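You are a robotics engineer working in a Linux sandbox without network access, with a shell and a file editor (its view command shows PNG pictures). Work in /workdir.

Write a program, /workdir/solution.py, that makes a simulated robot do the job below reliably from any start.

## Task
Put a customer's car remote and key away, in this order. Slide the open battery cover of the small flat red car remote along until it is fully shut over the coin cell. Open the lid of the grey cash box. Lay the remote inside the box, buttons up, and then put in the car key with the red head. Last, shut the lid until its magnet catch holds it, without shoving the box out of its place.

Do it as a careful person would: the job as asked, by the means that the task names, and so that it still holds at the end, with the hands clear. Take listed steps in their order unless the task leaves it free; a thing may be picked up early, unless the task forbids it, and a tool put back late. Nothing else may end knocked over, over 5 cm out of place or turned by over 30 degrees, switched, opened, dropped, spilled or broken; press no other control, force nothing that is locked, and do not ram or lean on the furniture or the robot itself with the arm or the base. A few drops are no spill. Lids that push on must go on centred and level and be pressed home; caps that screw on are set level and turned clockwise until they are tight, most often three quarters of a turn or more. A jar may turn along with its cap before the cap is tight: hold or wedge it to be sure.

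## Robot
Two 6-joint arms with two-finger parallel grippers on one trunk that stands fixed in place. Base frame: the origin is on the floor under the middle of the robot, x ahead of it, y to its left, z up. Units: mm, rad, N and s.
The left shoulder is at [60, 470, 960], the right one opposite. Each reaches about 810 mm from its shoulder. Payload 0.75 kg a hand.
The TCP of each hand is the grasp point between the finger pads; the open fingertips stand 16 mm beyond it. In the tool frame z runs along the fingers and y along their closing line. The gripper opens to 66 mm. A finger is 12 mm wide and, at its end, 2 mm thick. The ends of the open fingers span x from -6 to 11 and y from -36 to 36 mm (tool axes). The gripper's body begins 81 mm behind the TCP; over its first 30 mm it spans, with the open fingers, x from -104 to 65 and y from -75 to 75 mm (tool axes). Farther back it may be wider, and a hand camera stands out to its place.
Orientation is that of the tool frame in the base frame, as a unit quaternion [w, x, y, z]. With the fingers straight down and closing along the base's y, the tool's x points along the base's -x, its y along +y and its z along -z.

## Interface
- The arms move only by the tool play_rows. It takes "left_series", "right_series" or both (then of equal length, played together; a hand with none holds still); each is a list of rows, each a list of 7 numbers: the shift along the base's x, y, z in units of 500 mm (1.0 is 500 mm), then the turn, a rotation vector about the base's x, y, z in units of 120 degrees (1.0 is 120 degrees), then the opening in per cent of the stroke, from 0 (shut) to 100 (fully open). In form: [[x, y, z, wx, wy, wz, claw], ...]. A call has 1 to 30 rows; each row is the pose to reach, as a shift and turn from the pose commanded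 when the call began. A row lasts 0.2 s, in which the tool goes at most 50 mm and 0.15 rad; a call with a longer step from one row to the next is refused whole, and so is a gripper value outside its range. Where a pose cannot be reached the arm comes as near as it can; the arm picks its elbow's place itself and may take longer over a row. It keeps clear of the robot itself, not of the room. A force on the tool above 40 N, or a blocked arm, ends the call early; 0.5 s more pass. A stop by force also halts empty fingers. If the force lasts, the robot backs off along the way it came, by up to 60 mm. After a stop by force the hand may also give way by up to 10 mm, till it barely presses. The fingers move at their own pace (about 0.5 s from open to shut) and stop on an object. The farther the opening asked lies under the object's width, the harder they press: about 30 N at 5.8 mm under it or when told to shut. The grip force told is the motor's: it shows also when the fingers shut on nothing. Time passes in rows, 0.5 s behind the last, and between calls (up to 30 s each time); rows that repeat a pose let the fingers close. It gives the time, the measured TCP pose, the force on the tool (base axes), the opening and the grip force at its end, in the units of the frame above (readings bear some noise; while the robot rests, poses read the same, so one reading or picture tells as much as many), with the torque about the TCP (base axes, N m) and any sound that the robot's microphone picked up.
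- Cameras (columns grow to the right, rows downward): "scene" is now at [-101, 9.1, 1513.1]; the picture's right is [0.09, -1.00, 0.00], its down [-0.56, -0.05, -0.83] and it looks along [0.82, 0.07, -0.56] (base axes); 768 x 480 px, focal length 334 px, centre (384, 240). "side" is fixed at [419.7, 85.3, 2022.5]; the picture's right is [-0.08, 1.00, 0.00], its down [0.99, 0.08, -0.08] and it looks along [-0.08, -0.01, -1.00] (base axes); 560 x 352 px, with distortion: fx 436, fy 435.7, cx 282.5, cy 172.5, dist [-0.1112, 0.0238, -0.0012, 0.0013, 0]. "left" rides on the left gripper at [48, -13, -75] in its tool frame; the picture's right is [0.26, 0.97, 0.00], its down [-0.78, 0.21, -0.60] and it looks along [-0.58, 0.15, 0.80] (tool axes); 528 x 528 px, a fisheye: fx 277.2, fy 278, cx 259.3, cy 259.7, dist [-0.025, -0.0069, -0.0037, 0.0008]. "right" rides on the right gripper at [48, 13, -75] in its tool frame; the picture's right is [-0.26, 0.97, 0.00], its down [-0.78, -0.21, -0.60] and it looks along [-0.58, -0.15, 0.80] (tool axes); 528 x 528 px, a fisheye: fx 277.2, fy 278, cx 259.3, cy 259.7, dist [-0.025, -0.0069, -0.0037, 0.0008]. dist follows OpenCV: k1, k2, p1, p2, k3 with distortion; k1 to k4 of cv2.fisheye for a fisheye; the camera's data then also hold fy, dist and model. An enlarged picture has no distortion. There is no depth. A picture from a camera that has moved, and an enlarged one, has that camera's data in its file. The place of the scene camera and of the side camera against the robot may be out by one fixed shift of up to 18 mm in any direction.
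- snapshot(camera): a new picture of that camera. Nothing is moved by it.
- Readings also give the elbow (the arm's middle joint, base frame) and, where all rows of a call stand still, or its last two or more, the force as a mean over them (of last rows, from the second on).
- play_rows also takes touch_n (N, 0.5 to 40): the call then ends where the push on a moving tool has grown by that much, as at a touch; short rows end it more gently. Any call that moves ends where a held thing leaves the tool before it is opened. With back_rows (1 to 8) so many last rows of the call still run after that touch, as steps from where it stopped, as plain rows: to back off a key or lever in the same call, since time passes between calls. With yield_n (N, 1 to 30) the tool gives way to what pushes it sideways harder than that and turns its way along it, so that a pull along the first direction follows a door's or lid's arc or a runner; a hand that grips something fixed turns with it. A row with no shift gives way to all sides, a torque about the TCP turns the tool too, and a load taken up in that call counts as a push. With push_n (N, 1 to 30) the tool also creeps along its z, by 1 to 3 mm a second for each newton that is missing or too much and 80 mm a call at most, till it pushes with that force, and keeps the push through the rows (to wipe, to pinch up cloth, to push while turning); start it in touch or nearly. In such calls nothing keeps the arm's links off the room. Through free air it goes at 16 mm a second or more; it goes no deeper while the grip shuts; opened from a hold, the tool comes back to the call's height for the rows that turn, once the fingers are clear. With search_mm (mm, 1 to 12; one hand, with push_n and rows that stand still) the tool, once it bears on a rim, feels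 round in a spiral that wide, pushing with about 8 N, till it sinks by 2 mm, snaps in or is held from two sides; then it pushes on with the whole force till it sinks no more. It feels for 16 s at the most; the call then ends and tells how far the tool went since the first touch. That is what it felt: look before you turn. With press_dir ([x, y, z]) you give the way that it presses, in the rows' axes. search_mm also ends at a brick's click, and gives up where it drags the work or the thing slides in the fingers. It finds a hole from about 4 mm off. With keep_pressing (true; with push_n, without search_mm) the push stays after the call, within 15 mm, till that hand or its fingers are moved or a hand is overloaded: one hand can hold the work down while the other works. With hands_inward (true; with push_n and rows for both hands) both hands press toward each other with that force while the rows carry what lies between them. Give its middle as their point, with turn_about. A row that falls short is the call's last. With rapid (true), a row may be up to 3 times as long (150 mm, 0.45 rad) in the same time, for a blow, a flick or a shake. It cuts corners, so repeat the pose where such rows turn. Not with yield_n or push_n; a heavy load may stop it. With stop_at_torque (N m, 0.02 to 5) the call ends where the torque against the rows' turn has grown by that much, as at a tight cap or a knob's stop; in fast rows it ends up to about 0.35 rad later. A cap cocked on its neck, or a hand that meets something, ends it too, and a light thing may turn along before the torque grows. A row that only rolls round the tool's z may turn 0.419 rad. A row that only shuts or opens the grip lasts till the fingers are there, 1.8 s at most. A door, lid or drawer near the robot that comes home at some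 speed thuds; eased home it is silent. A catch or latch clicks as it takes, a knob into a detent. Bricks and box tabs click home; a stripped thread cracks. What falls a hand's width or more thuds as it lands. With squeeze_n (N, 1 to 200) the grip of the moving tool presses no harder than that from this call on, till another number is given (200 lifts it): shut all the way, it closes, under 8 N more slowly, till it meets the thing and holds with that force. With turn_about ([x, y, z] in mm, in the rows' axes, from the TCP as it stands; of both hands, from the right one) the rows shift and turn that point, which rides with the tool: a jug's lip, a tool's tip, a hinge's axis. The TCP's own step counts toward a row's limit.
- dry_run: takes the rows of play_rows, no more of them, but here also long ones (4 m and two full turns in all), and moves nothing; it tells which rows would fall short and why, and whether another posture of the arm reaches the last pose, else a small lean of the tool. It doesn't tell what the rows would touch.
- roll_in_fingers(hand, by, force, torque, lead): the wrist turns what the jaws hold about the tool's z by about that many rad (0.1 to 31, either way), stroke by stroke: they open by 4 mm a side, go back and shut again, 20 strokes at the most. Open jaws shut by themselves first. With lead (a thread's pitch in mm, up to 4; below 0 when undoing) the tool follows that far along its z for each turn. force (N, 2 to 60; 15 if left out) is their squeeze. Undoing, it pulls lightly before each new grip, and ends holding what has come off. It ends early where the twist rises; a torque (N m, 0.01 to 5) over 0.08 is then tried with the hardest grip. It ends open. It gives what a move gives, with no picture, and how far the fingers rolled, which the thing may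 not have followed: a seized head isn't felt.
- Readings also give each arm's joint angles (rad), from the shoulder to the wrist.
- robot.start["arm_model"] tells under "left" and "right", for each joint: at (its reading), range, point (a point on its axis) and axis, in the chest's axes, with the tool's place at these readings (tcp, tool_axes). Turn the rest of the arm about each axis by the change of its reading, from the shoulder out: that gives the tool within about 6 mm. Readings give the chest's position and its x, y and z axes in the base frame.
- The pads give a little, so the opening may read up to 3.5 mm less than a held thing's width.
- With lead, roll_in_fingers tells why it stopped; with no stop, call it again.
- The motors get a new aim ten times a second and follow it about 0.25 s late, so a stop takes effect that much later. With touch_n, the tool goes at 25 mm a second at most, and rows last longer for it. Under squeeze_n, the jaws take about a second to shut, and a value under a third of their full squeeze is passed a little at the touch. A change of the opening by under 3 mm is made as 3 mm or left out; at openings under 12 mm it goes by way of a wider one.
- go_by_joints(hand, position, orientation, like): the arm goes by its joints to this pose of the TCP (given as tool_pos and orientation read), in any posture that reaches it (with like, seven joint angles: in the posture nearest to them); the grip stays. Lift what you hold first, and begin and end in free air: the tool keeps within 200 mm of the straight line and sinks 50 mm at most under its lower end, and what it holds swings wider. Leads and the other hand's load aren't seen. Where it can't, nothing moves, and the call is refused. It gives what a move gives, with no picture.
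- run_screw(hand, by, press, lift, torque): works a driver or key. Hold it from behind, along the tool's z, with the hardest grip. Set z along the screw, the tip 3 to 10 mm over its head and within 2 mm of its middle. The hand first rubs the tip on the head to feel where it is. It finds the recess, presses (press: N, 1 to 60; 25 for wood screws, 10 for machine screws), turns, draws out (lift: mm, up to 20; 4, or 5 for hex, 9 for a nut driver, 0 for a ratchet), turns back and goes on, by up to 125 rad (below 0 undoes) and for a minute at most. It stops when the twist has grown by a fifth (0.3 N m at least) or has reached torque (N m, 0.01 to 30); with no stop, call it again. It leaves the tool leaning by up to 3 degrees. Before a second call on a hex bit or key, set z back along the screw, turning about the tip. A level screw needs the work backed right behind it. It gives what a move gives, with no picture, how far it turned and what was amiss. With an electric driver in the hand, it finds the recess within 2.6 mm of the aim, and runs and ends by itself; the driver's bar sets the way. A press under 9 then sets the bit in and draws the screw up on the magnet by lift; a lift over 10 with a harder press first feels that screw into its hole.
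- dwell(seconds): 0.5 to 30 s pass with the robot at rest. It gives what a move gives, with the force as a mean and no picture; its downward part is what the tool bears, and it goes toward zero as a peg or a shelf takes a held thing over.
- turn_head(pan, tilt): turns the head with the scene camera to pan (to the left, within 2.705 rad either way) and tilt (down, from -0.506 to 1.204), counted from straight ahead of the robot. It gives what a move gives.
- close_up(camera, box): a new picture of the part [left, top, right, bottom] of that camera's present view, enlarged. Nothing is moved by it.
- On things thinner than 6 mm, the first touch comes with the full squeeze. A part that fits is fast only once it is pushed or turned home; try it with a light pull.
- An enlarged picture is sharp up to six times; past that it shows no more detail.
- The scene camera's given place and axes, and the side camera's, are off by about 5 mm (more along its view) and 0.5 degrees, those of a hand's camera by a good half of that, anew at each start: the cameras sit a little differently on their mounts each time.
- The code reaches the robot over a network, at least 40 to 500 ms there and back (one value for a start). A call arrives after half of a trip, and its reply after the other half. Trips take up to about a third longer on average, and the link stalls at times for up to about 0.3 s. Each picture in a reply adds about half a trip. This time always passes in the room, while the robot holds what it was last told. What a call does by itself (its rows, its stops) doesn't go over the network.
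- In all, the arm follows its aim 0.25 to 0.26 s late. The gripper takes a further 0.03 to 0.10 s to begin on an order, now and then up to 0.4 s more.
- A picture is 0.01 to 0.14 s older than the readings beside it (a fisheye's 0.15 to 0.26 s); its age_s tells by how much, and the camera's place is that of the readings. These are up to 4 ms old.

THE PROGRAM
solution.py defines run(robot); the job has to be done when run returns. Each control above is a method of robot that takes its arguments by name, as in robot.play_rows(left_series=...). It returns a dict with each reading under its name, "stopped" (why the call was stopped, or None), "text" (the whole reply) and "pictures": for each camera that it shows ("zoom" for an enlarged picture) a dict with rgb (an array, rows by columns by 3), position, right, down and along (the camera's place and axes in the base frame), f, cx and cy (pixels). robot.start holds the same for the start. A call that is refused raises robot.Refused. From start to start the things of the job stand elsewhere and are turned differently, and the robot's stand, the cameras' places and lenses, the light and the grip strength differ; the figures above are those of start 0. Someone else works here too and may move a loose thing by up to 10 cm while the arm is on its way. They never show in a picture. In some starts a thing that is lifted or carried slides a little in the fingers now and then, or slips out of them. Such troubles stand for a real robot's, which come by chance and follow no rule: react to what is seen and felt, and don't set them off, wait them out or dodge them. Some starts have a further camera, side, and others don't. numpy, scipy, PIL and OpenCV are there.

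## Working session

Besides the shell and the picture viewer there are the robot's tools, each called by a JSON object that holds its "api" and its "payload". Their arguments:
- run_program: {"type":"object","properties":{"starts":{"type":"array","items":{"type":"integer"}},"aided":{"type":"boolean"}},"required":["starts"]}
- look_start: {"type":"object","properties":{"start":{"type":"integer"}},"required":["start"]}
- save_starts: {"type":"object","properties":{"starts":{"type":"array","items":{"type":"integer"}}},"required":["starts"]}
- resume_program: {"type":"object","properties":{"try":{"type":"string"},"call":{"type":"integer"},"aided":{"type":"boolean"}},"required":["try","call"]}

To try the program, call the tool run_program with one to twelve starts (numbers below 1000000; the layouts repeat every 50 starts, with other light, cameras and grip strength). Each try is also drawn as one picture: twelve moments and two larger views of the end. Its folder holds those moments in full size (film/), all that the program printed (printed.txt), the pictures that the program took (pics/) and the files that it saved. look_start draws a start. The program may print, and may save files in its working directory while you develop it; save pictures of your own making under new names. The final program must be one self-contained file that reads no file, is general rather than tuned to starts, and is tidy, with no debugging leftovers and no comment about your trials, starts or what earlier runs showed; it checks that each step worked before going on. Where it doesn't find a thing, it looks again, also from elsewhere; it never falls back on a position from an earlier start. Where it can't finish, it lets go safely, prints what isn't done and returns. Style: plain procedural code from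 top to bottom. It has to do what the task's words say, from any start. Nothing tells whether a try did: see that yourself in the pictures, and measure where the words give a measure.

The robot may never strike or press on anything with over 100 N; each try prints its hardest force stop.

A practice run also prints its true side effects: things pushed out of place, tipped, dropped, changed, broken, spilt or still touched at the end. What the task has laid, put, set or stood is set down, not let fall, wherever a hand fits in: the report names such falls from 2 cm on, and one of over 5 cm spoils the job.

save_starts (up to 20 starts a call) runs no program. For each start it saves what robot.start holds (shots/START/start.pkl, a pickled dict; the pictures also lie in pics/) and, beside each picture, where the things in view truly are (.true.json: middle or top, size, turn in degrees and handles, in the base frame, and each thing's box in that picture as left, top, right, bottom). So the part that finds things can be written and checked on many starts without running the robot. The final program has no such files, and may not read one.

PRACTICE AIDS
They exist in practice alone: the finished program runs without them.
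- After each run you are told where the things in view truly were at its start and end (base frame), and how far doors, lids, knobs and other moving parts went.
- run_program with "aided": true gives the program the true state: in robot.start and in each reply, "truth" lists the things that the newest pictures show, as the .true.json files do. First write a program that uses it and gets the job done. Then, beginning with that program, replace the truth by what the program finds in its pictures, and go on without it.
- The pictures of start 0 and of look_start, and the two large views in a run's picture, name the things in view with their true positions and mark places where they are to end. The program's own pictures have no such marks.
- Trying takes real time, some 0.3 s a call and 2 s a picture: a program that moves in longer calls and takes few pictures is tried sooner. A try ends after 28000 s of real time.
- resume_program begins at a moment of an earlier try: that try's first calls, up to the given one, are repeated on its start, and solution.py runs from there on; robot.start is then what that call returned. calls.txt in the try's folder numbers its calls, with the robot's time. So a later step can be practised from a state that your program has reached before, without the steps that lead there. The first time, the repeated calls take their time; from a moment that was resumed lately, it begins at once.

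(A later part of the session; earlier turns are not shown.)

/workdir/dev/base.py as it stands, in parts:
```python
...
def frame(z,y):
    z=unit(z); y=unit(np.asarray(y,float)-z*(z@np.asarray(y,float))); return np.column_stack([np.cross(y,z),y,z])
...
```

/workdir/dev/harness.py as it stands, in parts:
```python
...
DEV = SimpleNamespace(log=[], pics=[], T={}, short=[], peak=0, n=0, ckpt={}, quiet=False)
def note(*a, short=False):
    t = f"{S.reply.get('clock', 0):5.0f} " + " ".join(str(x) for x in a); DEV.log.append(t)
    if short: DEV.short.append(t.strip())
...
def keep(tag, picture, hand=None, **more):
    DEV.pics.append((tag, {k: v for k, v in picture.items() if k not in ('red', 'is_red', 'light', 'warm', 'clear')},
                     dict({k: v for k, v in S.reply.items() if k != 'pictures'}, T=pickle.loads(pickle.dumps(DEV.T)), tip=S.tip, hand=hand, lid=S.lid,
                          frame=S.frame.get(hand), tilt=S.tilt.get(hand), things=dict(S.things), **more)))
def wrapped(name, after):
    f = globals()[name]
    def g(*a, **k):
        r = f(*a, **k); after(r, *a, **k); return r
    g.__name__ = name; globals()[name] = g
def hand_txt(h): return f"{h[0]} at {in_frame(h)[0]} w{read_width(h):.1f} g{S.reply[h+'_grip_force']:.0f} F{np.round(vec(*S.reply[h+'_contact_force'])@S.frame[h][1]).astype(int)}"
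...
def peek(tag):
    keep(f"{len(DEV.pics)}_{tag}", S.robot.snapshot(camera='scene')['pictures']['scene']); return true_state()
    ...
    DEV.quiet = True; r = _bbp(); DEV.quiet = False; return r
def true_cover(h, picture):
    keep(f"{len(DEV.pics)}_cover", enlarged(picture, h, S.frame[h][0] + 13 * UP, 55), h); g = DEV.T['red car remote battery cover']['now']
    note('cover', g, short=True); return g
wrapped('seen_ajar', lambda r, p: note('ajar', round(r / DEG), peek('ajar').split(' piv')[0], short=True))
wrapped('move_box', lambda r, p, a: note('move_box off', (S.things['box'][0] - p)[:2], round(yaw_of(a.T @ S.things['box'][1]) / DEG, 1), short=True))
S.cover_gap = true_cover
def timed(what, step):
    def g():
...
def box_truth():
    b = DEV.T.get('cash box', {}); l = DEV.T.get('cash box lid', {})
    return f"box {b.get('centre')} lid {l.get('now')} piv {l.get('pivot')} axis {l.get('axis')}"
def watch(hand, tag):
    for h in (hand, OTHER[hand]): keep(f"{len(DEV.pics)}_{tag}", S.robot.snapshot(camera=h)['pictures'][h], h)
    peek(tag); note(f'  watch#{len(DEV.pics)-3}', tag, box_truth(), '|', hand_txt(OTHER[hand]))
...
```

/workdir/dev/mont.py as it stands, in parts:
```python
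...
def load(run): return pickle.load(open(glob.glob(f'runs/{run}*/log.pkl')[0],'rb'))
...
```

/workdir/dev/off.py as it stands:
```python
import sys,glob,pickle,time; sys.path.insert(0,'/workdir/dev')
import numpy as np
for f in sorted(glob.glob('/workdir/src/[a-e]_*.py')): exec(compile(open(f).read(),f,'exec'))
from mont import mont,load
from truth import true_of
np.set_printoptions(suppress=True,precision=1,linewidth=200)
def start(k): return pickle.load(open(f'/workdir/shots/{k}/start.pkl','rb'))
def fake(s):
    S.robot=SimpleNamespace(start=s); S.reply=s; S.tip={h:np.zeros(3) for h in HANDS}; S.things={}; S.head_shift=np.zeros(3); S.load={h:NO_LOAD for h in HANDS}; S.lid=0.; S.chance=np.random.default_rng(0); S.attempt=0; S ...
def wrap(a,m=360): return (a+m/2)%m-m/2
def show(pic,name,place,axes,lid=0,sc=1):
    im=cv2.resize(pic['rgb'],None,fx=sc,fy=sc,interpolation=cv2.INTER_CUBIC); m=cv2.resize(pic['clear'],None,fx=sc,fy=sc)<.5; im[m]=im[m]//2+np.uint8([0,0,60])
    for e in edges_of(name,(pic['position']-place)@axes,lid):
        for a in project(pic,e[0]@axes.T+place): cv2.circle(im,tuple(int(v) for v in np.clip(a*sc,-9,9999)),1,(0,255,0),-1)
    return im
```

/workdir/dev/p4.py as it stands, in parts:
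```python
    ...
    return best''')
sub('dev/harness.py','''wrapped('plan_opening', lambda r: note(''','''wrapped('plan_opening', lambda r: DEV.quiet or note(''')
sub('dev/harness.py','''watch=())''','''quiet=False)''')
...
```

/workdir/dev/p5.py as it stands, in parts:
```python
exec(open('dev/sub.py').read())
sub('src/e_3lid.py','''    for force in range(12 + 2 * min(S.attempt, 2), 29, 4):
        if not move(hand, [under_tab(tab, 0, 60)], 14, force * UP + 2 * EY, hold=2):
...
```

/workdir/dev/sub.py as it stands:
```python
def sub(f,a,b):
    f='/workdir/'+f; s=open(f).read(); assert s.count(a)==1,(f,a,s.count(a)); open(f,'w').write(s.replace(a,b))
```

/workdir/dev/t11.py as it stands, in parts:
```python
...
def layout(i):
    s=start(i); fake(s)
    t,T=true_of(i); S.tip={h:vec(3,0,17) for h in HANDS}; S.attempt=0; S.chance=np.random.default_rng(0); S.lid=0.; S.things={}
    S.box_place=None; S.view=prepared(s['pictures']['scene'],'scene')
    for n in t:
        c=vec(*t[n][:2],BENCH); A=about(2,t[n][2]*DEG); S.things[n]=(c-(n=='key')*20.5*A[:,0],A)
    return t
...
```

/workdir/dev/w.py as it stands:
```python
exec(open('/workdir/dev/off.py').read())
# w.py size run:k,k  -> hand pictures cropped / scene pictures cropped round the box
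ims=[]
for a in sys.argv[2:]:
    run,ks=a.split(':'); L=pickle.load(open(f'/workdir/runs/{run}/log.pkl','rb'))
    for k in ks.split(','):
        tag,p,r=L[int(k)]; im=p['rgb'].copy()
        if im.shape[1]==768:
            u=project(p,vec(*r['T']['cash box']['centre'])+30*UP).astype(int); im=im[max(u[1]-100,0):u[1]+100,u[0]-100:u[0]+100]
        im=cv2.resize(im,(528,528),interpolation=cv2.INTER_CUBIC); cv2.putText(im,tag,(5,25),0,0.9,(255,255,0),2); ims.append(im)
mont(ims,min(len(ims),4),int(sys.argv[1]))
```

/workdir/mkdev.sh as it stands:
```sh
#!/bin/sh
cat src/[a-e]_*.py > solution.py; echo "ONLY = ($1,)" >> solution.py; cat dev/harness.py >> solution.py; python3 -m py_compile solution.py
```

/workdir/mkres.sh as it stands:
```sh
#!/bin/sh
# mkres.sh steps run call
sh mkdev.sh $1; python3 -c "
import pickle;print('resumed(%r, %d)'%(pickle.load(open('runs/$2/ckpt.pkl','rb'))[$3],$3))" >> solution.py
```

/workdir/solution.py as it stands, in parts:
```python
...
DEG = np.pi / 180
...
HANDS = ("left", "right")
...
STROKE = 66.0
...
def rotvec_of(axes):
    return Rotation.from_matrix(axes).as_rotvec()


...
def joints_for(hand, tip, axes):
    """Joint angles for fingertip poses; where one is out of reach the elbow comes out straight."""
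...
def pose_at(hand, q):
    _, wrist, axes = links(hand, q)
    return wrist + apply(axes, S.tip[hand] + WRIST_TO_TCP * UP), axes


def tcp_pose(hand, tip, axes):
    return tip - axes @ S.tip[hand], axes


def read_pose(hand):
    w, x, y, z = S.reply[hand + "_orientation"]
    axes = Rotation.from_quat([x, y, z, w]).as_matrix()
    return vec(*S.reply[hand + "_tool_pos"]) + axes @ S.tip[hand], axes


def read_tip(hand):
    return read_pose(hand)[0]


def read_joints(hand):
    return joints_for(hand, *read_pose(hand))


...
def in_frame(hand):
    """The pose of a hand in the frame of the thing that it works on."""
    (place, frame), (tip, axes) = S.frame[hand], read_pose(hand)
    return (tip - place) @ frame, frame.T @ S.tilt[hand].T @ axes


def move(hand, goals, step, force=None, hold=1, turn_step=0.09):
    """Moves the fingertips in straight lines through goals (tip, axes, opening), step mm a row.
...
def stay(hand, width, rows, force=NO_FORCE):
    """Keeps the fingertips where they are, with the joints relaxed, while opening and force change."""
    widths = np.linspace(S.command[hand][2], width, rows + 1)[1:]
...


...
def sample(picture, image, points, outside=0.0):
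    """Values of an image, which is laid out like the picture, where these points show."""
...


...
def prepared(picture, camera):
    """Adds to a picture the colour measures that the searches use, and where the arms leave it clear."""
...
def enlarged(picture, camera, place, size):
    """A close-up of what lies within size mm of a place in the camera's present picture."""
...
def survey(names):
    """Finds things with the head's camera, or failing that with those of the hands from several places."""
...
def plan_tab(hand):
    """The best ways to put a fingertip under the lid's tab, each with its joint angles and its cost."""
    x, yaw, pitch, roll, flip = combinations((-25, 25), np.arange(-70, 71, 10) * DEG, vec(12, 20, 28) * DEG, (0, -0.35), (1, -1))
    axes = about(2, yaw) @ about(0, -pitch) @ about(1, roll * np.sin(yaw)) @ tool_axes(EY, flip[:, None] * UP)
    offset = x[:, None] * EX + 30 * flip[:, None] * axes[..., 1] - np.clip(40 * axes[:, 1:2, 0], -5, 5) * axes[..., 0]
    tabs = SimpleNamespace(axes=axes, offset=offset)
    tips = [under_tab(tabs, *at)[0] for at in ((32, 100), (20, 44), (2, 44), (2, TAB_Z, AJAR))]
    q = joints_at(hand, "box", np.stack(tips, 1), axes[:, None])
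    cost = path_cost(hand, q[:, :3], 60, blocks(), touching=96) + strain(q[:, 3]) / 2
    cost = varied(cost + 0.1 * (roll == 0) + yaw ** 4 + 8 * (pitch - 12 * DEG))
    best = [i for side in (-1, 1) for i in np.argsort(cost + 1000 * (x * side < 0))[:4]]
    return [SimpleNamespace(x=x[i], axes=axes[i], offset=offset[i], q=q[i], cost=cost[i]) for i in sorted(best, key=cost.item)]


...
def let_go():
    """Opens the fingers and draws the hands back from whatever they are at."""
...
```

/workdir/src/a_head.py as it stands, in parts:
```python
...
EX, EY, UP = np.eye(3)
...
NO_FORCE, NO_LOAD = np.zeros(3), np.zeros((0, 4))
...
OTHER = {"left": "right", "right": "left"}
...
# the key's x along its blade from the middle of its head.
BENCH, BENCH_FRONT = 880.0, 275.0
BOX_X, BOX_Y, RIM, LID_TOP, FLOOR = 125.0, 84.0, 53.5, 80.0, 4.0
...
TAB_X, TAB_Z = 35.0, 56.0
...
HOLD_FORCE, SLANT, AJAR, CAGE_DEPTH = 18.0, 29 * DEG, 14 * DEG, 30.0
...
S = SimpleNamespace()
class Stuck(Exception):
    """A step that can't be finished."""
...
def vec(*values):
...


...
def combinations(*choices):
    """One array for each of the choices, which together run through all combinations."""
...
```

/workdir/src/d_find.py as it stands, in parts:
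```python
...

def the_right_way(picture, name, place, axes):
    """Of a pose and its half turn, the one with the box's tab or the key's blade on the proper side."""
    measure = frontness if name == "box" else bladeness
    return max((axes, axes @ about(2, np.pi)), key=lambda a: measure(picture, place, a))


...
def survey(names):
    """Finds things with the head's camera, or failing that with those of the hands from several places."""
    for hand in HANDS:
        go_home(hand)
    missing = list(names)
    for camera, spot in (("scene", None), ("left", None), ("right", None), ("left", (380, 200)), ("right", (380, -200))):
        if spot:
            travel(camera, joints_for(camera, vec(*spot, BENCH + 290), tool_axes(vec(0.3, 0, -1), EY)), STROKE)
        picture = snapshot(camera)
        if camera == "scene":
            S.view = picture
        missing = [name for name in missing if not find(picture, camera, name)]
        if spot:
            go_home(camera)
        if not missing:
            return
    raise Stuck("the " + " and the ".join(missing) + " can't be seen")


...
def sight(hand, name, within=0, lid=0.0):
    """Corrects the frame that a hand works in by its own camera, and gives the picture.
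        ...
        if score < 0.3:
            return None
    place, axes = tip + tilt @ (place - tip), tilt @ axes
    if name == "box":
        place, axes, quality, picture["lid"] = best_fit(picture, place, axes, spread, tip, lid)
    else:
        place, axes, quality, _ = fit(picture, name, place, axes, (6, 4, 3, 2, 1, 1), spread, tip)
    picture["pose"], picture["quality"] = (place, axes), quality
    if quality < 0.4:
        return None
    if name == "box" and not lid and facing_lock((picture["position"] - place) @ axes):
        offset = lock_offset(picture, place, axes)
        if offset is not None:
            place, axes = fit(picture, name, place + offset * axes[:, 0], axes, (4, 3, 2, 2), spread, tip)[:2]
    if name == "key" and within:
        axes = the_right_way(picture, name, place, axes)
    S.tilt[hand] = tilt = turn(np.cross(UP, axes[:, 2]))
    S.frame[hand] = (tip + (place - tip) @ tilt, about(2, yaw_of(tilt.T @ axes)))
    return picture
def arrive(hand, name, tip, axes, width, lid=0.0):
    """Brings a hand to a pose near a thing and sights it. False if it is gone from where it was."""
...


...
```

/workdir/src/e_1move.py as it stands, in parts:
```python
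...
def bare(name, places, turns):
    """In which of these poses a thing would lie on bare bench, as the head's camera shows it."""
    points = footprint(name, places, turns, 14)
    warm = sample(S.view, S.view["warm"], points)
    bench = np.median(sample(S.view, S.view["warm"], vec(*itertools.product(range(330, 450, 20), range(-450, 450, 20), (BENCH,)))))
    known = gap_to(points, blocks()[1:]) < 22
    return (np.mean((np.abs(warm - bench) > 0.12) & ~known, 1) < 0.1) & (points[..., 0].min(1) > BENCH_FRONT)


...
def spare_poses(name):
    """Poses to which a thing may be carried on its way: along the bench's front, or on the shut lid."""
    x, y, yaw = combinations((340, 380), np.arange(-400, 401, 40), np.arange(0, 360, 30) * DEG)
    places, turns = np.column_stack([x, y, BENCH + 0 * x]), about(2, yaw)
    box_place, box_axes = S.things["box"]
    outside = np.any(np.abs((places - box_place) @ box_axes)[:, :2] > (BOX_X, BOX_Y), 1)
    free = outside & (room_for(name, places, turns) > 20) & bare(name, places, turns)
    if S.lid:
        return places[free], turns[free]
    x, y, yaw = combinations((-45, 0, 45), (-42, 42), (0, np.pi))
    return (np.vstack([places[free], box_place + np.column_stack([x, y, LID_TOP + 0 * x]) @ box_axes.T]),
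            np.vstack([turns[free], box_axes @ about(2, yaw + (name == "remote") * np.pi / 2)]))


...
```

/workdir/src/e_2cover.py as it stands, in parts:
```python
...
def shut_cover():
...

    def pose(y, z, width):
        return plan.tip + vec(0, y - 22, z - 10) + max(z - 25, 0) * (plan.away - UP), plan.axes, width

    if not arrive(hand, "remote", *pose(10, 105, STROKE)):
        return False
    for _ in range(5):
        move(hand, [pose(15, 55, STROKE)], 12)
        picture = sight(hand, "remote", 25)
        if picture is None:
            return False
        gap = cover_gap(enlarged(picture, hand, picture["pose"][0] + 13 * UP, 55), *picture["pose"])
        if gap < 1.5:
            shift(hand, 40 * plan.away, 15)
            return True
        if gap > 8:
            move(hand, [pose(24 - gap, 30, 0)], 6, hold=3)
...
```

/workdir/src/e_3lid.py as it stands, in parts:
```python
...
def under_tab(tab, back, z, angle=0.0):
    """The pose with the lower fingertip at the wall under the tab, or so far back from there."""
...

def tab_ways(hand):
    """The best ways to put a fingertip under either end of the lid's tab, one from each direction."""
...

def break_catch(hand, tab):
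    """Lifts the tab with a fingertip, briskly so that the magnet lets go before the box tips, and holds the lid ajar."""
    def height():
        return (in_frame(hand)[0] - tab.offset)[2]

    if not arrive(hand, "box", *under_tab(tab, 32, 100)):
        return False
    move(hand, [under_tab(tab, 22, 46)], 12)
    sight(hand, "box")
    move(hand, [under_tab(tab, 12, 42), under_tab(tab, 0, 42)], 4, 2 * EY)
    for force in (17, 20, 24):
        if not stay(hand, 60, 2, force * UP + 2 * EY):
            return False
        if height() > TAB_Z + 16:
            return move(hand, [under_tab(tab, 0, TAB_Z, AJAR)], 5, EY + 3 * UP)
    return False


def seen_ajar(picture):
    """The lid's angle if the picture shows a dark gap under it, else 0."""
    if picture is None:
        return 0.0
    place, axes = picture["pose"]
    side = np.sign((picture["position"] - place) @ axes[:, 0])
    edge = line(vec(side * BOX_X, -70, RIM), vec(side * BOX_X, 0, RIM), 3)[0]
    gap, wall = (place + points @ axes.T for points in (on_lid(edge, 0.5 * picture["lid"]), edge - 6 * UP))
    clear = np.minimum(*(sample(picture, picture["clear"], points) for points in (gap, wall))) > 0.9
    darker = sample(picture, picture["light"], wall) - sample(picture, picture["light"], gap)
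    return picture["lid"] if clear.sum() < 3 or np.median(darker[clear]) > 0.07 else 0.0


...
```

```bash
cd /workdir; python3 - <<'E'
exec(open('dev/sub.py').read())
sub('src/a_head.py','BENCH, BENCH_FRONT = 880.0, 275.0','BENCH = 880.0')
sub('src/e_1move.py','''    bench = np.median(sample(S.view, S.view["warm"], vec(*itertools.product(range(330, 450, 20), range(-450, 450, 20), (BENCH,)))))
''','''    strip = vec(*itertools.product(S.front + np.arange(20, 120, 20), range(-450, 450, 20), (BENCH,)))
    bench = np.median(sample(S.view, S.view["warm"], strip))
''')
sub('src/e_1move.py','(points[..., 0].min(1) > BENCH_FRONT)','(points[..., 0].min(1) > S.front + 6)')
sub('src/e_1move.py','combinations((340, 380), np','combinations(S.front + vec(45, 70, 100), np')
sub('src/d_find.py','''def the_right_way(''','''def bench_front(picture):
    """How far ahead of the robot the bench's top begins: where it first darkens on the way to the robot."""
    x, y = np.meshgrid(np.arange(400, 180, -2.0), np.arange(-450, 451, 10.0), indexing="ij")
    light = sample(picture, picture["light"], np.stack([x, y, BENCH + 0 * x], -1))
    drop = np.median(light[:-4] - light[4:], 1)
    first = np.argmax(drop > 0.3 * min(drop.max(), 0.2))
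    return x[first + np.argmax(drop[first:first + 4]) + 2, 0]


def the_right_way(''')
sub('src/d_find.py','''            S.view = picture
''','''            S.view, S.front = picture, bench_front(picture)
''')
sub('src/d_find.py','''    if quality < 0.4:
        return None
    if name == "box" and not lid''','''    if quality < (0.4 if name == "box" else 0.5):
        return None
    if name == "box" and not lid''')
sub('src/e_2cover.py','picture = sight(hand, "remote", 25)','picture = sight(hand, "remote", 60)')
sub('dev/t11.py',"S.view=prepared(s['pictures']['scene'],'scene')","S.view=prepared(s['pictures']['scene'],'scene'); S.front=bench_front(S.view)")
sub('dev/harness.py','''def true_cover(h, picture):
    keep(f"{len(DEV.pics)}_cover", enlarged(picture, h, S.frame[h][0] + 13 * UP, 55), h); g = DEV.T['red car remote battery cover']['now']
    note('cover', g, short=True); return g
''','''def after_cover(r, close, *pose):
    keep(f"{len(DEV.pics)}_zoom", close, pose=pose); note('cover', round(r, 1), DEV.T.get('red car remote battery cover', {}).get('now'), short=True)
wrapped('cover_gap', after_cover)
''')
sub('dev/harness.py','S.cover_gap = true_cover\n','')
s=open('src/e_3lid.py').read()
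a=s.index('def break_catch'); b=s.index('def seen_ajar')
s=s[:a]+'''def break_catch(hand, tab):
    """Lifts the tab with a fingertip, harder and harder, till the magnet lets go, and holds the lid ajar."""
    seam = read_tip(OTHER[hand])[2]
    if not arrive(hand, "box", *under_tab(tab, 32, 100)):
        return False
    move(hand, [under_tab(tab, 22, 46)], 12)
    sight(hand, "box")
    move(hand, [under_tab(tab, 12, 42), under_tab(tab, 0, 42)], 4, 2 * EY)
    for force in (15, 17, 20, 23, 26, 29):
        lifted = stay(hand, 60, 2, force * UP + EY)
        if not lifted or abs(read_tip(OTHER[hand])[2] - seam) > 8:
            return False
        if (in_frame(hand)[0] - tab.offset)[2] > TAB_Z + 14:
            return move(hand, [under_tab(tab, 0, TAB_Z, AJAR)], 5, EY + 3 * UP)
    return False


'''+s[b:]
open('src/e_3lid.py','w').write(s)
sub('src/e_3lid.py','edge - 6 * UP','edge - 14 * UP')
E
cat > dev/x3.py <<'E'
def break_catch(hand, tab):
    def height(): return (in_frame(hand)[0] - tab.offset)[2]
    arrive(hand, "box", *under_tab(tab, 32, 100))
    move(hand, [under_tab(tab, 22, 46)], 12)
    sight(hand, "box")
    move(hand, [under_tab(tab, 12, 42), under_tab(tab, 0, 42)], 4, 2 * EY)
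    for force in range(8, 34, 2):
        ok = stay(hand, 60, 1, force * UP + 1 * EY); peek('x')
        note('ramp', force, S.reply[hand + '_grip_force'], round(height(),1), box_truth().split(' axis')[0], hand_txt(OTHER[hand]))
        if not ok or height() > 75: break
    watch(hand,'end')
    move(hand, [under_tab(tab, 0, 42)], 4, NO_FORCE); let_go()
    raise Stuck('experiment over')
E
sh mkres.sh 1 046_start12 46; cat dev/x3.py >> solution.py
```

```text
(no output)
```

{"api": "resume_program", "payload": {"try": "046_start12", "call": 46, "aided": true}}

```text
start 12: the program ran to its end; ended at 145 s after 42 calls; force stops 0; side effects: none; picture: runs/048_start12/film.png
truly, at the start (base frame, mm): red car remote battery cover middle [440.0, -135.0, 894.0], slid to 24.0 (shut 0.0, open 24.0); cash box lid middle [518.0, 80.0, 956.0], turned to -0.0 degrees (shut 0.0, open 105.0); red car remote middle [439.0, -136.0, 886.0], turned 122.0 degrees; car key middle [381.0, 175.0, 883.0], turned -3.0 degrees; blister pack middle [451.0, 429.0, 884.0], turned -88.0 degrees; blister pack middle [450.0, 519.0, 884.0], turned -87.0 degrees; blister pack middle [451.0, 609.0, 884.0], turned -91.0 degrees; access card middle [497.0, -372.0, 883.0], turned -91.0 degrees; battery pack middle [520.0, -620.0, 906.0], turned -82.0 degrees; card tray middle [530.0, -320.0, 886.0], turned -90.0 degrees; access card middle [563.0, -372.0, 883.0], turned -89.0 degrees; access card middle [497.0, -268.0, 883.0], turned -91.0 degrees; battery pack middle [510.0, -730.0, 906.0], turned -95.0 degrees; access card middle [563.0, -268.0, 883.0], turned -90.0 degrees; coin cell middle [420.0, -148.0, 890.0], turned 122.0 degrees
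truly, at the end (base frame, mm): red car remote battery cover middle [425.0, -143.0, 894.0], slid to 0.0 (shut 0.0, open 24.0); cash box lid middle [529.0, 79.0, 956.0], turned to -0.0 degrees (shut 0.0, open 105.0); red car remote middle [445.0, -131.0, 886.0], turned 121.0 degrees; car key middle [381.0, 175.0, 883.0], turned -3.0 degrees; blister pack middle [451.0, 429.0, 884.0], turned -88.0 degrees; blister pack middle [450.0, 519.0, 884.0], turned -87.0 degrees; blister pack middle [451.0, 609.0, 884.0], turned -91.0 degrees; access card middle [497.0, -372.0, 883.0], turned -91.0 degrees; battery pack middle [520.0, -620.0, 906.0], turned -82.0 degrees; card tray middle [530.0, -320.0, 886.0], turned -90.0 degrees; access card middle [563.0, -372.0, 883.0], turned -89.0 degrees; access card middle [497.0, -268.0, 883.0], turned -91.0 degrees; battery pack middle [510.0, -730.0, 906.0], turned -95.0 degrees; access card middle [563.0, -268.0, 883.0], turned -90.0 degrees
truly, parts that move: red car remote battery cover slides from 0 (shut) to 24 (open) mm: 24 at the start, 0 to 24 on the way, 0 at the end; cash box lid turns from 0 (shut) to 105 (open) degrees: -0 at the start, -0 to 0.1 on the way, -0 at the end; heat sealer arm turns from 0 (shut) to 28 (open) degrees: -0 at the start, -0 to -0 on the way, -0 at the end; label printer print button slides from 0 (shut) to 2 (open) mm: -0 at the start, -0 to -0 on the way, -0 at the end; red car remote unlock button slides from 0 (shut) to 2 (open) mm: -0 at the start, -0 to -0 on the way, -0 at the end; red car remote lock button slides from 0 (shut) to 2 (open) mm: -0 at the start, -0 to -0 on the way, -0 at the end; electronics bench cards drawer slides from 0 (shut) to 330 (open) mm: 0 at the start, 0 to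 0 on the way, 0 at the end; label printer lid turns from 0 (shut) to 100 (open) degrees: -0 at the start, -0 to -0 on the way, -0 at the end
Not done: opening the box (experiment over).
91 hold_box l True lid -0.0
```

```bash
cd /workdir; cut -c1-170 runs/048_start12/log.txt; OMP_NUM_THREADS=1 python3 - <<'E'
import pickle
L=pickle.load(open('runs/048_start12/log.pkl','rb')); print([t for t,_,_ in L])
E
```

```text
   66 survey#0 @50 {'b': [519, 83, -90], 'r': [449, -129, 121], 'k': [355, 178, -2]} lid 0 | lid -0.0 piv [606.0, 80.0, 934.0] cov 0.0 rem [445.0, -131.0, 886.0] key [381
   66 plan 3.4 left hold [-90.2 -88.3  -2.6] [ 3.   4.8 -8.2] tab -25.0 [-6.3  7.5 -2.1] way [ -1.  -1. 110.] [  0.   5.   0. -20.]
   80  travel l e [-2.2 -0.  -7.6] q [-0.71, 0.2, 1.62, 0.14, 0.73, 2.47]
   80 sight#1 box ok q0.86 lid0 d [-4.9 -7.9  0.4] tilt [ 1.8 -0.8  0. ] tip [-94.4 -89.6 124.4]
   82  move l at [ -91.6 -103.    89.3] w0.0 g26 F[1 2 6] e [-1.5 -2.7 -3.1]
   83  move l at [-90.7 -97.7  68.1] w0.0 g26 F[2 1 6] e [-0.5  0.6 -1.3]
   83 sight#2 box ok q0.68 lid0 d [-7.  -9.4 -0.4] tilt [ 1.5 -1.1  0. ] tip [-92.  -95.9  68.9]
   86  move l at [-89.3 -85.   67.6] w0.0 g26 F[ -8 -12   1] e [0.9 2.3 3.2]
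   89  move l at [-89.3 -81.7  51.9] w0.0 g26 F[-2 -3 11] e [0.9 2.6 9.5]
   91  move l at [-89.8 -80.6  51.8] w0.0 g26 F[ -6 -14  23] e [-0.5 -0.9 -0.1]
   91 hold_box l True lid -0.0
  102  travel r e [ 0.8  1.7 -9.8] q [1.17, 0.7, 1.35, -2.04, 0.52, -2.51]
  102 sight#4 box ok q0.89 lid0 d [ 6.4 -1.   2.7] tilt [-1.4 -1.4  0. ] tip [ -13.3 -123.   116.8]
  104  move r at [ -17.8 -105.9   70.4] w60.0 g0 F[14 -6  6] e [ 1.2 -0.2 -5. ]
  104 sight#5 box ok q0.72 lid0 d [ 4.7 -0.5  3. ] tilt [-1.3 -1.8  0. ] tip [ -17.8 -104.1   70.1]
  108  move r at [-30.8 -77.7  69.1] w60.0 g0 F[ 18 -10   4] e [ 2.   2.7 -2.2]
  109  stay r at [-30.9 -78.   74.5] w60.6 g2 F[ -5   0 -12]
  109 ramp 8 1.6 45.2 box [526.0, 80.0, 907.0] lid -0.0 piv [612.0, 77.0, 935.0] l at [-90.5 -79.3  51.8] w0.0 g26 F[ 0 -7 26]
  111  stay r at [-30.4 -76.5  85.3] w60.9 g3 F[ -1  -1 -13]
  111 ramp 10 3.1 56.0 box [529.0, 80.0, 907.0] lid 0.1 piv [615.0, 77.0, 934.0] l at [-101.1  -82.4   21.2] w0.0 g26 F[0 0 4]
  112  stay r at [-29.8 -71.5  99. ] w60.9 g3 F[ -2   0 -16]
  112 ramp 12 2.7 69.7 box [533.0, 79.0, 912.0] lid 0.1 piv [620.0, 77.0, 934.0] l at [-101.4  -82.7   20.7] w0.0 g25 F[1 0 4]
  113  stay r at [-27.8 -65.9 114.3] w60.9 g2 F[ -7   4 -17]
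  113 ramp 14 2.2 84.9 box [536.0, 79.0, 919.0] lid 0.1 piv [625.0, 77.0, 932.0] l at [-101.9  -82.9   20.5] w0.0 g26 F[ 0 -1  4]
  113   watch#10 end box [536.0, 79.0, 920.0] lid 0.1 piv [625.0, 77.0, 932.0] axis [0.02, 1.0, 0.0] | l at [-101.9  -82.9   20.5] w0.0 g26 F[ 0 -1  4]
  117  move r at [-32.5 -81.9  66. ] w60.0 g0 F[-3  1  4] e [ 0.3 -1.4 -5.4]
  118  stay l at [-105.8  -84.8   13.2] w13.9 g0 F[-1  2 -5]
  121  move l at [-109.8  -87.3   94.7] w13.9 g0 F[ 1  1 -9] e [-1.8  1.6  2.6]
  122  stay r at [-31.  -81.4  62.4] w66.1 g0 F[ 1  0 -2]
  124  move r at [  -2.1 -119.4   71.1] w66.1 g0 F[-17   9  -7] e [-2.1 -0.5 -2.8]
  134  travel l e [0.8 3.3 2.9] q [0.0, -0.14, 1.39, 0.0, 1.89, 0.0]
  145  travel r e [-6.8 -5.6 15.4] q [0.0, -0.14, 1.39, 0.0, 1.89, 0.0]
['0_scene', '1_box', '2_box', '3_hold_box', '4_box', '5_box', '6_x', '7_x', '8_x', '9_x', '10_end', '11_end', '12_end']
```

```bash
cd /workdir; OMP_NUM_THREADS=1 python3 dev/w.py 528 048_start12:2,5,10
```

```text
(no output)
```

View /workdir/v/m.png

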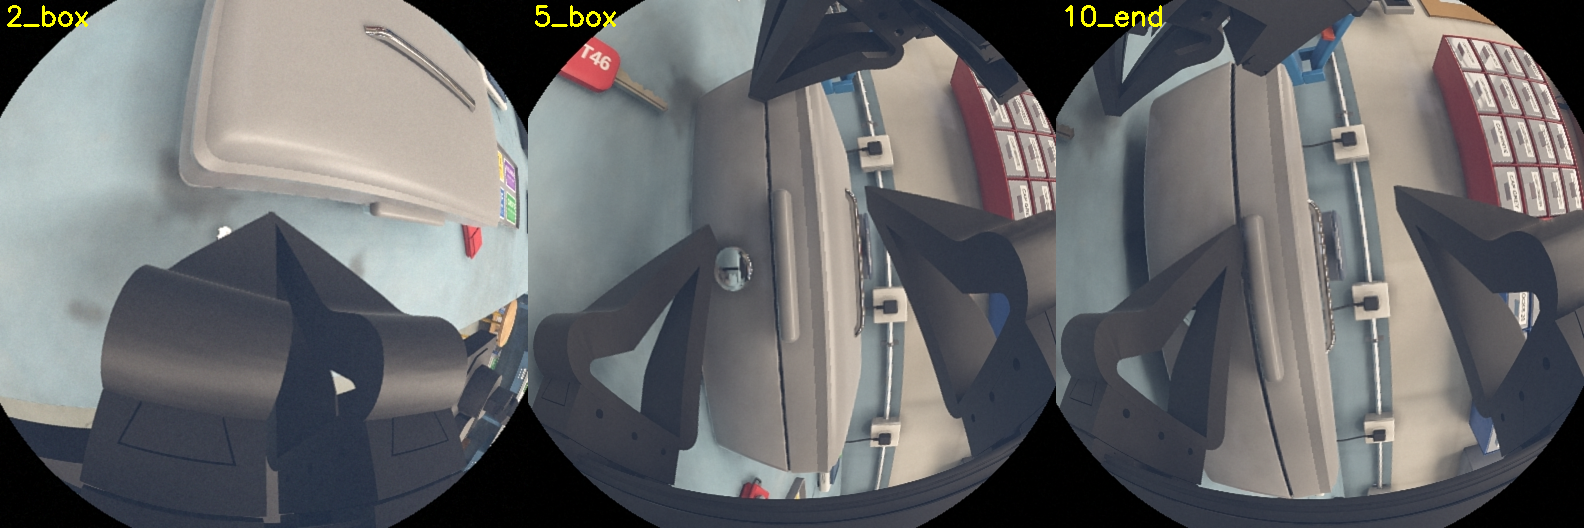

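```bash
cd /workdir; sed -n '54,58p;148,153p;181,186p' runs/046_start12/log.txt | cut -c1-150; for r in 043_start31 044_start31 045_start31 040_start34 041_start34; do echo == $r; grep -A14 "hold_box" runs/$r/log.txt | grep -v "sight\|travel" | head -11 | cut -c1-175; done
```

```text
  101  move r at [-33.2 -77.1  84.5] w61.8 g7 F[-16   3 -26] e [-0.8  2.  -4.9]
  101 STOP stopped in row 3 (right hand): the force on the tool passed its limit at 40 N (the reading
  102  move r at [-32.  -77.4  83.7] w60.6 g2 F[-2  1 -1] e [ 0.4  1.7 -5.7]
  102 break_catch r False lid 0.1
  104  move r at [-32.  -77.1  83.5] w60.6 g2 F[15 -8  2] e [0.1 0.3 4.1]
  320  move r at [-16.  -78.8 137. ] w60.0 g1 F[  1   2 -11] e [ 1.2  1.7 47.6]
  320 STOP stopped in row 3 (left hand): the force on the tool passed its limit at 40 N (the readings
  320 HEARD click
  321  move r at [-16.3 -75.6 162.5] w59.7 g0 F[-1  5  1] e [ 0.8 -0.6 36.5]
  321 break_catch r False lid -0.0
  321 == open-box False [566 -8 -42]
  393  move r at [-23.2 -79.7  67.8] w59.7 g0 F[  0 -14   3] e [-5.7 -0.6 -3.6]
  395  move r at [-17.9 -74.9 143.5] w60.0 g1 F[  0   0 -11] e [-0.3  4.2 54.2]
  395 HEARD click
  396  move r at [-20.1 -70.9 132. ] w59.7 g0 F[  0 -14   1] e [-2.6  2.7  5.9]
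  396 break_catch r True lid -0.0
  398  stay l at [-123.4  -34.     4.4] w0.0 g26 F[-7 -1 -4]
== 043_start31
  123 hold_box r True lid -0.0
  136  move l at [  34.7 -102.3   74.3] w60.8 g0 F[-1 -5  5] e [ 0.9  0.5 -1. ]
  139  move l at [ 16.4 -83.1  71. ] w60.8 g1 F[-10 -20  -7] e [ 1.3  0.1 -2.3]
  141  move l at [ 17.  -81.7  85.9] w61.6 g2 F[  0  -1 -13] e [ 1.9  1.5 -3.4]
  142  stay l at [ 18.3 -80.3  87.6] w62.7 g4 F[ -2  -4 -12]
  142   watch#15 lift box [434.0, 101.0, 907.0] lid 0.1 piv [355.0, 67.0, 935.0] axis [0.39, -0.92, -0.01] | r at [-118.7  -29.7   48. ] w0.0 g16 F[-8  1 26]
  144  stay l at [ 19.2 -78.6  91.8] w63.1 g5 F[ -2  -4 -15]
  144   watch#17 lift box [432.0, 101.0, 910.0] lid 0.2 piv [354.0, 66.0, 938.0] axis [0.4, -0.91, -0.03] | r at [-118.1  -29.6   47.6] w0.0 g17 F[-8  1 26]
  145  stay l at [ 20.3 -76.3  98.3] w63.1 g4 F[  2   2 -17]
  145   watch#19 lift box [430.0, 101.0, 915.0] lid 0.2 piv [353.0, 63.0, 943.0] axis [0.42, -0.91, -0.07] | r at [-118.1  -29.5   47.2] w0.0 g17 F[-8  0 27]
  147  move l at [ 14.5 -73.2 118.1] w61.9 g3 F[  1   0 -15] e [-0.6  4.5 -7.9]
== 044_start31
  125 hold_box r True lid -0.0
  133  move l at [ -20.2 -108.2   64.3] w60.8 g0 F[ 0 -3  5] e [ 1.8  0.2 -7.2]
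  136  move l at [-39.4 -87.3  63.4] w60.8 g0 F[-15 -22  -4] e [ 0.5  2.  -6.1]
  138  move l at [-38.5 -88.   74.6] w61.6 g1 F[  0   0 -14] e [  1.4   1.2 -10.9]
  140  stay l at [-37.8 -87.1  75.6] w61.9 g5 F[  3   3 -12]
  140   watch#6 lift box [438.0, 99.0, 907.0] lid 0.2 piv [359.0, 67.0, 935.0] axis [0.38, -0.92, 0.0] | r at [-122.4  -31.4   44.6] w0.0 g16 F[-9  3 24]
  141  stay l at [-37.  -86.3  78.7] w61.9 g5 F[  5   3 -15]
  141   watch#9 lift box [437.0, 100.0, 909.0] lid 0.3 piv [358.0, 66.0, 937.0] axis [0.39, -0.92, -0.02] | r at [-122.2  -31.3   44.3] w0.0 g17 F[-7  2 25]
  143  stay l at [-38.3 -85.1  94.5] w60.0 g2 F[  2  -1 -12]
  143   watch#12 lift box [436.0, 100.0, 907.0] lid 6.0 piv [357.0, 67.0, 935.0] axis [0.39, -0.92, 0.0] | r at [-120.9  -30.6   44.5] w0.0 g16 F[-6  0 25]
  145  move l at [-40.9 -82.2 120.1] w60.0 g2 F[  2   0 -10] e [-1.   1.5 -2.2]
== 045_start31
  124 hold_box r True lid -0.0
  132  move l at [ -22.1 -107.    65.7] w60.8 g0 F[-16 -20  -4] e [-0.1  1.4 -5.8]
  132   watch#6 before box [440.0, 99.0, 907.0] lid -0.0 piv [360.0, 67.0, 935.0] axis [0.37, -0.93, 0.0] | r at [-122.3  -32.6   48.1] w0.0 g17 F[-11   8  26]
  136  move l at [-39.2 -87.1  59.9] w60.8 g0 F[-10 -14  -5] e [ 0.7  2.1 -5.6]
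  137 brisk 0 40 25 3 l at [-43.3 -86.1 118.1] w60.4 g1 F[-1 -2 -9]
  137   watch#9 brisk box [435.0, 102.0, 907.0] lid 12.8 piv [356.0, 68.0, 935.0] axis [0.39, -0.92, 0.0] | r at [-118.   -30.7   48.3] w0.0 g16 F[-6  4 25]
  137 HEARD click
  140  move l at [-38.6 -89.6  61. ] w60.0 g0 F[6 6 3] e [ 1.3 -0.3 -6.5]
  141  move l at [ -28.1 -101.5   66.7] w60.0 g0 F[ 2  5 -6] e [ 0.4 -0.1 -0.8]
  141 lid -0.0 piv [355.0, 68.0, 935.0] cov 23.6 rem [339.0, -75.0, 886.0] key [344.0, 342.0, 883.0]
  145  move l at [  9.  -85.5  62.6] w60.0 g0 F[-11 -18  -6] e [-1.1  3.7 -2.9]
== 040_start34
   48 hold_box l True lid -0.0 piv [455.0, 72.0, 935.0]
   60  move r at [ -25.3 -107.9   72.1] w59.9 g0 F[-10  -6   6] e [-3.3  1.5 -1.9]
   63  move r at [-15.5 -81.   66.3] w59.9 g0 F[-12 -11   5] e [-4.3  0.9 -5.7]
   65  move r at [-14.  -81.6  83.5] w60.5 g1 F[ -1  -2 -13] e [-2.8  0.3 -4.5]
   66  move r at [-13.6 -80.9  84.1] w61.0 g3 F[  1  -3 -17] e [ -2.4   0.5 -11.7]
   67  move r at [-13.1 -80.4  96.8] w60.5 g1 F[  2  -2 -12] e [-1.9  0.4 -4.8]
   69  move r at [-13.4 -75.6 123.3] w60.2 g1 F[ -1  -5 -11] e [-2.1  0.8 -1.5]
   69 break_catch r True lid 13.3 piv [457.0, 76.0, 935.0]
   71  stay l at [-117.7  -34.1   49.1] w0.0 g21 F[-1  4 -3]
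   73  move l at [-142.9  -35.1   80.1] w0.0 g20 F[ 2 -2 -8] e [-0.2 -0.9  1. ]
== 041_start34
   52 hold_box l True lid -0.0
   65  move r at [ -28.2 -104.4   74. ] w59.9 g0 F[-10  -5   5] e [-1.9  2.1 -1.4]
   69  move r at [-19.  -78.9  69.9] w59.9 g0 F[-11 -12   5] e [-3.4  0.2 -3.4]
   71  move r at [-18.5 -79.   83.9] w60.8 g2 F[  0  -2 -14] e [-2.9  0.1 -5.4]
   72  move r at [-18.7 -78.1  86.9] w61.0 g3 F[  1  -2 -17] e [ -3.1   0.5 -10.2]
   73  move r at [-18.6 -76.2 100. ] w60.5 g1 F[  0  -2 -13] e [-3.   1.8 -3. ]
   75  move r at [-20.4 -70.  126.3] w60.5 g2 F[  0  -2 -13] e [-4.8  3.6  0.2]
   75 break_catch r True lid 15.0
   77  stay l at [-117.3  -34.3   49.8] w0.0 g20 F[ 0 -1  0]
   79  move l at [-141.9  -34.1   78.8] w0.0 g20 F[ 1  0 -9] e [ 0.5  0.1 -1. ]
```

```bash
cd /workdir; cat > dev/x7.py <<'E'
def flick(hand, tab, highs):
    place, frame = S.frame[hand]
    p0, a0, w = S.command[hand]; rows = []; q0 = read_joints(hand); lag = S.lag[hand][0]
    for z in highs:
        tip, axes, _ = under_tab(tab, 0, z)
        q = joints_for(hand, place + frame @ tip, S.tilt[hand] @ frame @ axes)
        p, a = tcp_pose(hand, *pose_at(hand, q - lag[:, 0] + np.sign(q - q0) * np.minimum(np.abs(q - q0) / 0.02, 1) * lag[:, 1]))
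        rows.append(np.r_[(p - p0) / 500, rotvec_of(a @ a0.T) / (120 * DEG), 100 * w / STROKE].tolist())
    S.reply = S.robot.play_rows(**{hand + "_series": rows}, rapid=True)
    S.command[hand] = (p, a, w); S.force[hand] = NO_FORCE
    if S.reply["stopped"]:
        for each in HANDS: S.command[each] = (*tcp_pose(each, *read_pose(each)), S.command[each][2])
def open_lid():
    survey(("box",))
    hand, tab = min(((h, t) for h in HANDS for t in tab_ways(h)), key=lambda p: p[1].cost)
    note('tab', hand, tab.x, tab.axes[:, 2] * 10)
    arrive(hand, "box", *under_tab(tab, 32, 100))
    for low, highs in TRIALS:
        move(hand, [under_tab(tab, 20, 44)], 12)
        sight(hand, "box")
        move(hand, [under_tab(tab, 10, low), under_tab(tab, 0, low)], 4)
        peek('x'); note('before', box_truth().split(' axis')[0])
        flick(hand, tab, highs); peek('x')
        note('FLICK', low, highs, S.reply[hand + '_grip_force'], (in_frame(hand)[0] - tab.offset), box_truth().split(' axis')[0], short=True)
        move(hand, [under_tab(tab, 0, 44)], 5, NO_FORCE)
    move(hand, [under_tab(tab, 30, 44)], 8, NO_FORCE); let_go()
    raise Stuck('experiment over')
STEPS = [('opening the box', open_lid)]
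TRIALS = [(38, (85, 85)), (38, (110, 85, 85)), (38, (135, 85, 85)), (38, (160, 85, 85)), (38, (110, 85, 85))]
E
sh mkres.sh 1 046_start12 46; cat dev/x7.py >> solution.py
```

```text
(no output)
```

{"api": "resume_program", "payload": {"try": "046_start12", "call": 46, "aided": true}}

```text
start 12: the program ran to its end; ended at 130 s after 44 calls; force stops 0; side effects: none; picture: runs/049_start12/film.png
truly, at the start (base frame, mm): red car remote battery cover middle [440.0, -135.0, 894.0], slid to 24.0 (shut 0.0, open 24.0); cash box lid middle [518.0, 80.0, 956.0], turned to -0.0 degrees (shut 0.0, open 105.0); red car remote middle [439.0, -136.0, 886.0], turned 122.0 degrees; car key middle [381.0, 175.0, 883.0], turned -3.0 degrees; blister pack middle [451.0, 429.0, 884.0], turned -88.0 degrees; blister pack middle [450.0, 519.0, 884.0], turned -87.0 degrees; blister pack middle [451.0, 609.0, 884.0], turned -91.0 degrees; access card middle [497.0, -372.0, 883.0], turned -91.0 degrees; battery pack middle [520.0, -620.0, 906.0], turned -82.0 degrees; card tray middle [530.0, -320.0, 886.0], turned -90.0 degrees; access card middle [563.0, -372.0, 883.0], turned -89.0 degrees; access card middle [497.0, -268.0, 883.0], turned -91.0 degrees; battery pack middle [510.0, -730.0, 906.0], turned -95.0 degrees; access card middle [563.0, -268.0, 883.0], turned -90.0 degrees; coin cell middle [420.0, -148.0, 890.0], turned 122.0 degrees
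truly, at the end (base frame, mm): red car remote battery cover middle [425.0, -143.0, 894.0], slid to 0.0 (shut 0.0, open 24.0); cash box lid middle [512.0, 83.0, 956.0], turned to -0.0 degrees (shut 0.0, open 105.0); red car remote middle [445.0, -131.0, 886.0], turned 121.0 degrees; car key middle [381.0, 175.0, 883.0], turned -3.0 degrees; blister pack middle [451.0, 429.0, 884.0], turned -88.0 degrees; blister pack middle [450.0, 519.0, 884.0], turned -87.0 degrees; blister pack middle [451.0, 609.0, 884.0], turned -91.0 degrees; access card middle [497.0, -372.0, 883.0], turned -91.0 degrees; battery pack middle [520.0, -620.0, 906.0], turned -82.0 degrees; card tray middle [530.0, -320.0, 886.0], turned -90.0 degrees; access card middle [563.0, -372.0, 883.0], turned -89.0 degrees; access card middle [497.0, -268.0, 883.0], turned -91.0 degrees; battery pack middle [510.0, -730.0, 906.0], turned -95.0 degrees; access card middle [563.0, -268.0, 883.0], turned -90.0 degrees
truly, parts that move: red car remote battery cover slides from 0 (shut) to 24 (open) mm: 24 at the start, 0 to 24 on the way, 0 at the end; cash box lid turns from 0 (shut) to 105 (open) degrees: -0 at the start, -0 to 0.1 on the way, -0 at the end; red car remote unlock button slides from 0 (shut) to 2 (open) mm: -0 at the start, -0 to -0 on the way, -0 at the end; red car remote lock button slides from 0 (shut) to 2 (open) mm: -0 at the start, -0 to -0 on the way, -0 at the end; electronics bench cards drawer slides from 0 (shut) to 330 (open) mm: 0 at the start, 0 to 0 on the way, 0 at the end; label printer print button slides from 0 (shut) to 2 (open) mm: -0 at the start, -0 to -0 on the way, -0 at the end; label printer lid turns from 0 (shut) to 100 (open) degrees: -0 at the start, -0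 to -0 on the way, -0 at the end
Not done: opening the box (experiment over).
79 FLICK 38 (85, 85) 2.2 [ -0.5 -80.3  74.1] box [519.0, 81.0, 915.0] lid 0.1 piv [608.0, 81.0, 933.0]; 88 FLICK 38 (110, 85, 85) 3.0 [  0.1 -80.   81.7] box [518.0, 82.0, 917.0] lid 0.1 piv [607.0, 82.0, 933.0]; 97 FLICK 38 (135, 85, 85) 1.8 [  1.4 -79.3  95. ] box [512.0, 84.0, 923.0] lid 0.1 piv [602.0, 86.0, 931.0]; 105 HEARD click; 106 FLICK 38 (160, 85, 85) 0.0 [ -0.2 -82.  103. ] box [515.0, 83.0, 907.0] lid -0.0 piv [601.0, 85.0, 935.0]; 116 FLICK 38 (110, 85, 85) 3.0 [  1.  -83.3  82.2] box [511.0, 84.0, 917.0] lid 0.1 piv [600.0, 87.0, 933.0]
```

```bash
cd /workdir; python3 - <<'E'
s=open('dev/x7.py').read()
s=s.replace("tip, axes, _ = under_tab(tab, 0, z)","tip, axes, _ = under_tab(tab, 0, z); tip = tip + SLOPE * (z - 56) * EY")
s=s.replace("move(hand, [under_tab(tab, 10, low), under_tab(tab, 0, low)], 4)","tip, axes, w = under_tab(tab, 0, low); move(hand, [under_tab(tab, 12, low), (tip + SLOPE * (low - 56) * EY, axes, w)], 4)")
s=s.replace("        move(hand, [under_tab(tab, 0, 44)], 5, NO_FORCE)","        move(hand, [under_tab(tab, 0, 70), under_tab(tab, 3, 44)], 6, NO_FORCE)")
s=s[:s.index("TRIALS = [(38")]+"SLOPE = 0.18\nTRIALS = [(26, (100, 100)), (26, (125, 100, 100)), (26, (145, 100, 100)), (26, (165, 100, 100)), (26, (145, 100, 100))]\n"
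open('dev/x7.py','w').write(s)
E
sh mkres.sh 1 046_start12 46; sed -i 's/vec(12, 20, 28) \* DEG, (0, -0.35)/vec(20, 24, 28) * DEG, (0, -0.35)/' solution.py; cat dev/x7.py >> solution.py
```

```text
(no output)
```

{"api": "resume_program", "payload": {"try": "046_start12", "call": 46, "aided": true}}

```text
start 12: the program ran to its end; ended at 116 s after 32 calls; force stops 0; side effects: none; picture: runs/050_start12/film.png
truly, at the start (base frame, mm): red car remote battery cover middle [440.0, -135.0, 894.0], slid to 24.0 (shut 0.0, open 24.0); cash box lid middle [518.0, 80.0, 956.0], turned to -0.0 degrees (shut 0.0, open 105.0); red car remote middle [439.0, -136.0, 886.0], turned 122.0 degrees; car key middle [381.0, 175.0, 883.0], turned -3.0 degrees; blister pack middle [451.0, 429.0, 884.0], turned -88.0 degrees; blister pack middle [450.0, 519.0, 884.0], turned -87.0 degrees; blister pack middle [451.0, 609.0, 884.0], turned -91.0 degrees; access card middle [497.0, -372.0, 883.0], turned -91.0 degrees; battery pack middle [520.0, -620.0, 906.0], turned -82.0 degrees; card tray middle [530.0, -320.0, 886.0], turned -90.0 degrees; access card middle [563.0, -372.0, 883.0], turned -89.0 degrees; access card middle [497.0, -268.0, 883.0], turned -91.0 degrees; battery pack middle [510.0, -730.0, 906.0], turned -95.0 degrees; access card middle [563.0, -268.0, 883.0], turned -90.0 degrees; coin cell middle [420.0, -148.0, 890.0], turned 122.0 degrees
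truly, at the end (base frame, mm): red car remote battery cover middle [425.0, -143.0, 894.0], slid to 0.0 (shut 0.0, open 24.0); cash box lid middle [541.0, 81.0, 956.0], turned to -0.0 degrees (shut 0.0, open 105.0); red car remote middle [445.0, -131.0, 886.0], turned 121.0 degrees; car key middle [381.0, 175.0, 883.0], turned -3.0 degrees; blister pack middle [451.0, 429.0, 884.0], turned -88.0 degrees; blister pack middle [450.0, 519.0, 884.0], turned -87.0 degrees; blister pack middle [451.0, 609.0, 884.0], turned -91.0 degrees; access card middle [497.0, -372.0, 883.0], turned -91.0 degrees; battery pack middle [520.0, -620.0, 906.0], turned -82.0 degrees; card tray middle [530.0, -320.0, 886.0], turned -90.0 degrees; access card middle [563.0, -372.0, 883.0], turned -89.0 degrees; access card middle [497.0, -268.0, 883.0], turned -91.0 degrees; battery pack middle [510.0, -730.0, 906.0], turned -95.0 degrees; access card middle [563.0, -268.0, 883.0], turned -90.0 degrees
truly, parts that move: red car remote battery cover slides from 0 (shut) to 24 (open) mm: 24 at the start, 0 to 24 on the way, 0 at the end; cash box lid turns from 0 (shut) to 105 (open) degrees: -0 at the start, -0 to -0 on the way, -0 at the end; red car remote unlock button slides from 0 (shut) to 2 (open) mm: -0 at the start, -0 to -0 on the way, -0 at the end; red car remote lock button slides from 0 (shut) to 2 (open) mm: -0 at the start, -0 to -0 on the way, -0 at the end; electronics bench cards drawer slides from 0 (shut) to 330 (open) mm: 0 at the start, 0 to 0 on the way, 0 at the end; label printer print button slides from 0 (shut) to 2 (open) mm: -0 at the start, -0 to -0 on the way, -0 at the end; label printer lid turns from 0 (shut) to 100 (open) degrees: -0 at the start, -0 to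 -0 on the way, -0 at the end
Not done: opening the box (row 1 steps farther than a row can; nothing moved).
80 FLICK 26 (100, 100) 0.1 [ -1.1 -72.   99.9] box [531.0, 81.0, 907.0] lid -0.0 piv [617.0, 80.0, 935.0]; 89 FLICK 26 (125, 100, 100) 0.1 [  1.4 -69.8 104.3] box [541.0, 81.0, 907.0] lid -0.0 piv [627.0, 80.0, 935.0]; 99 FLICK 26 (145, 100, 100) 0.0 [  2.2 -67.7 104.9] box [543.0, 81.0, 907.0] lid -0.0 piv [629.0, 81.0, 935.0]
```

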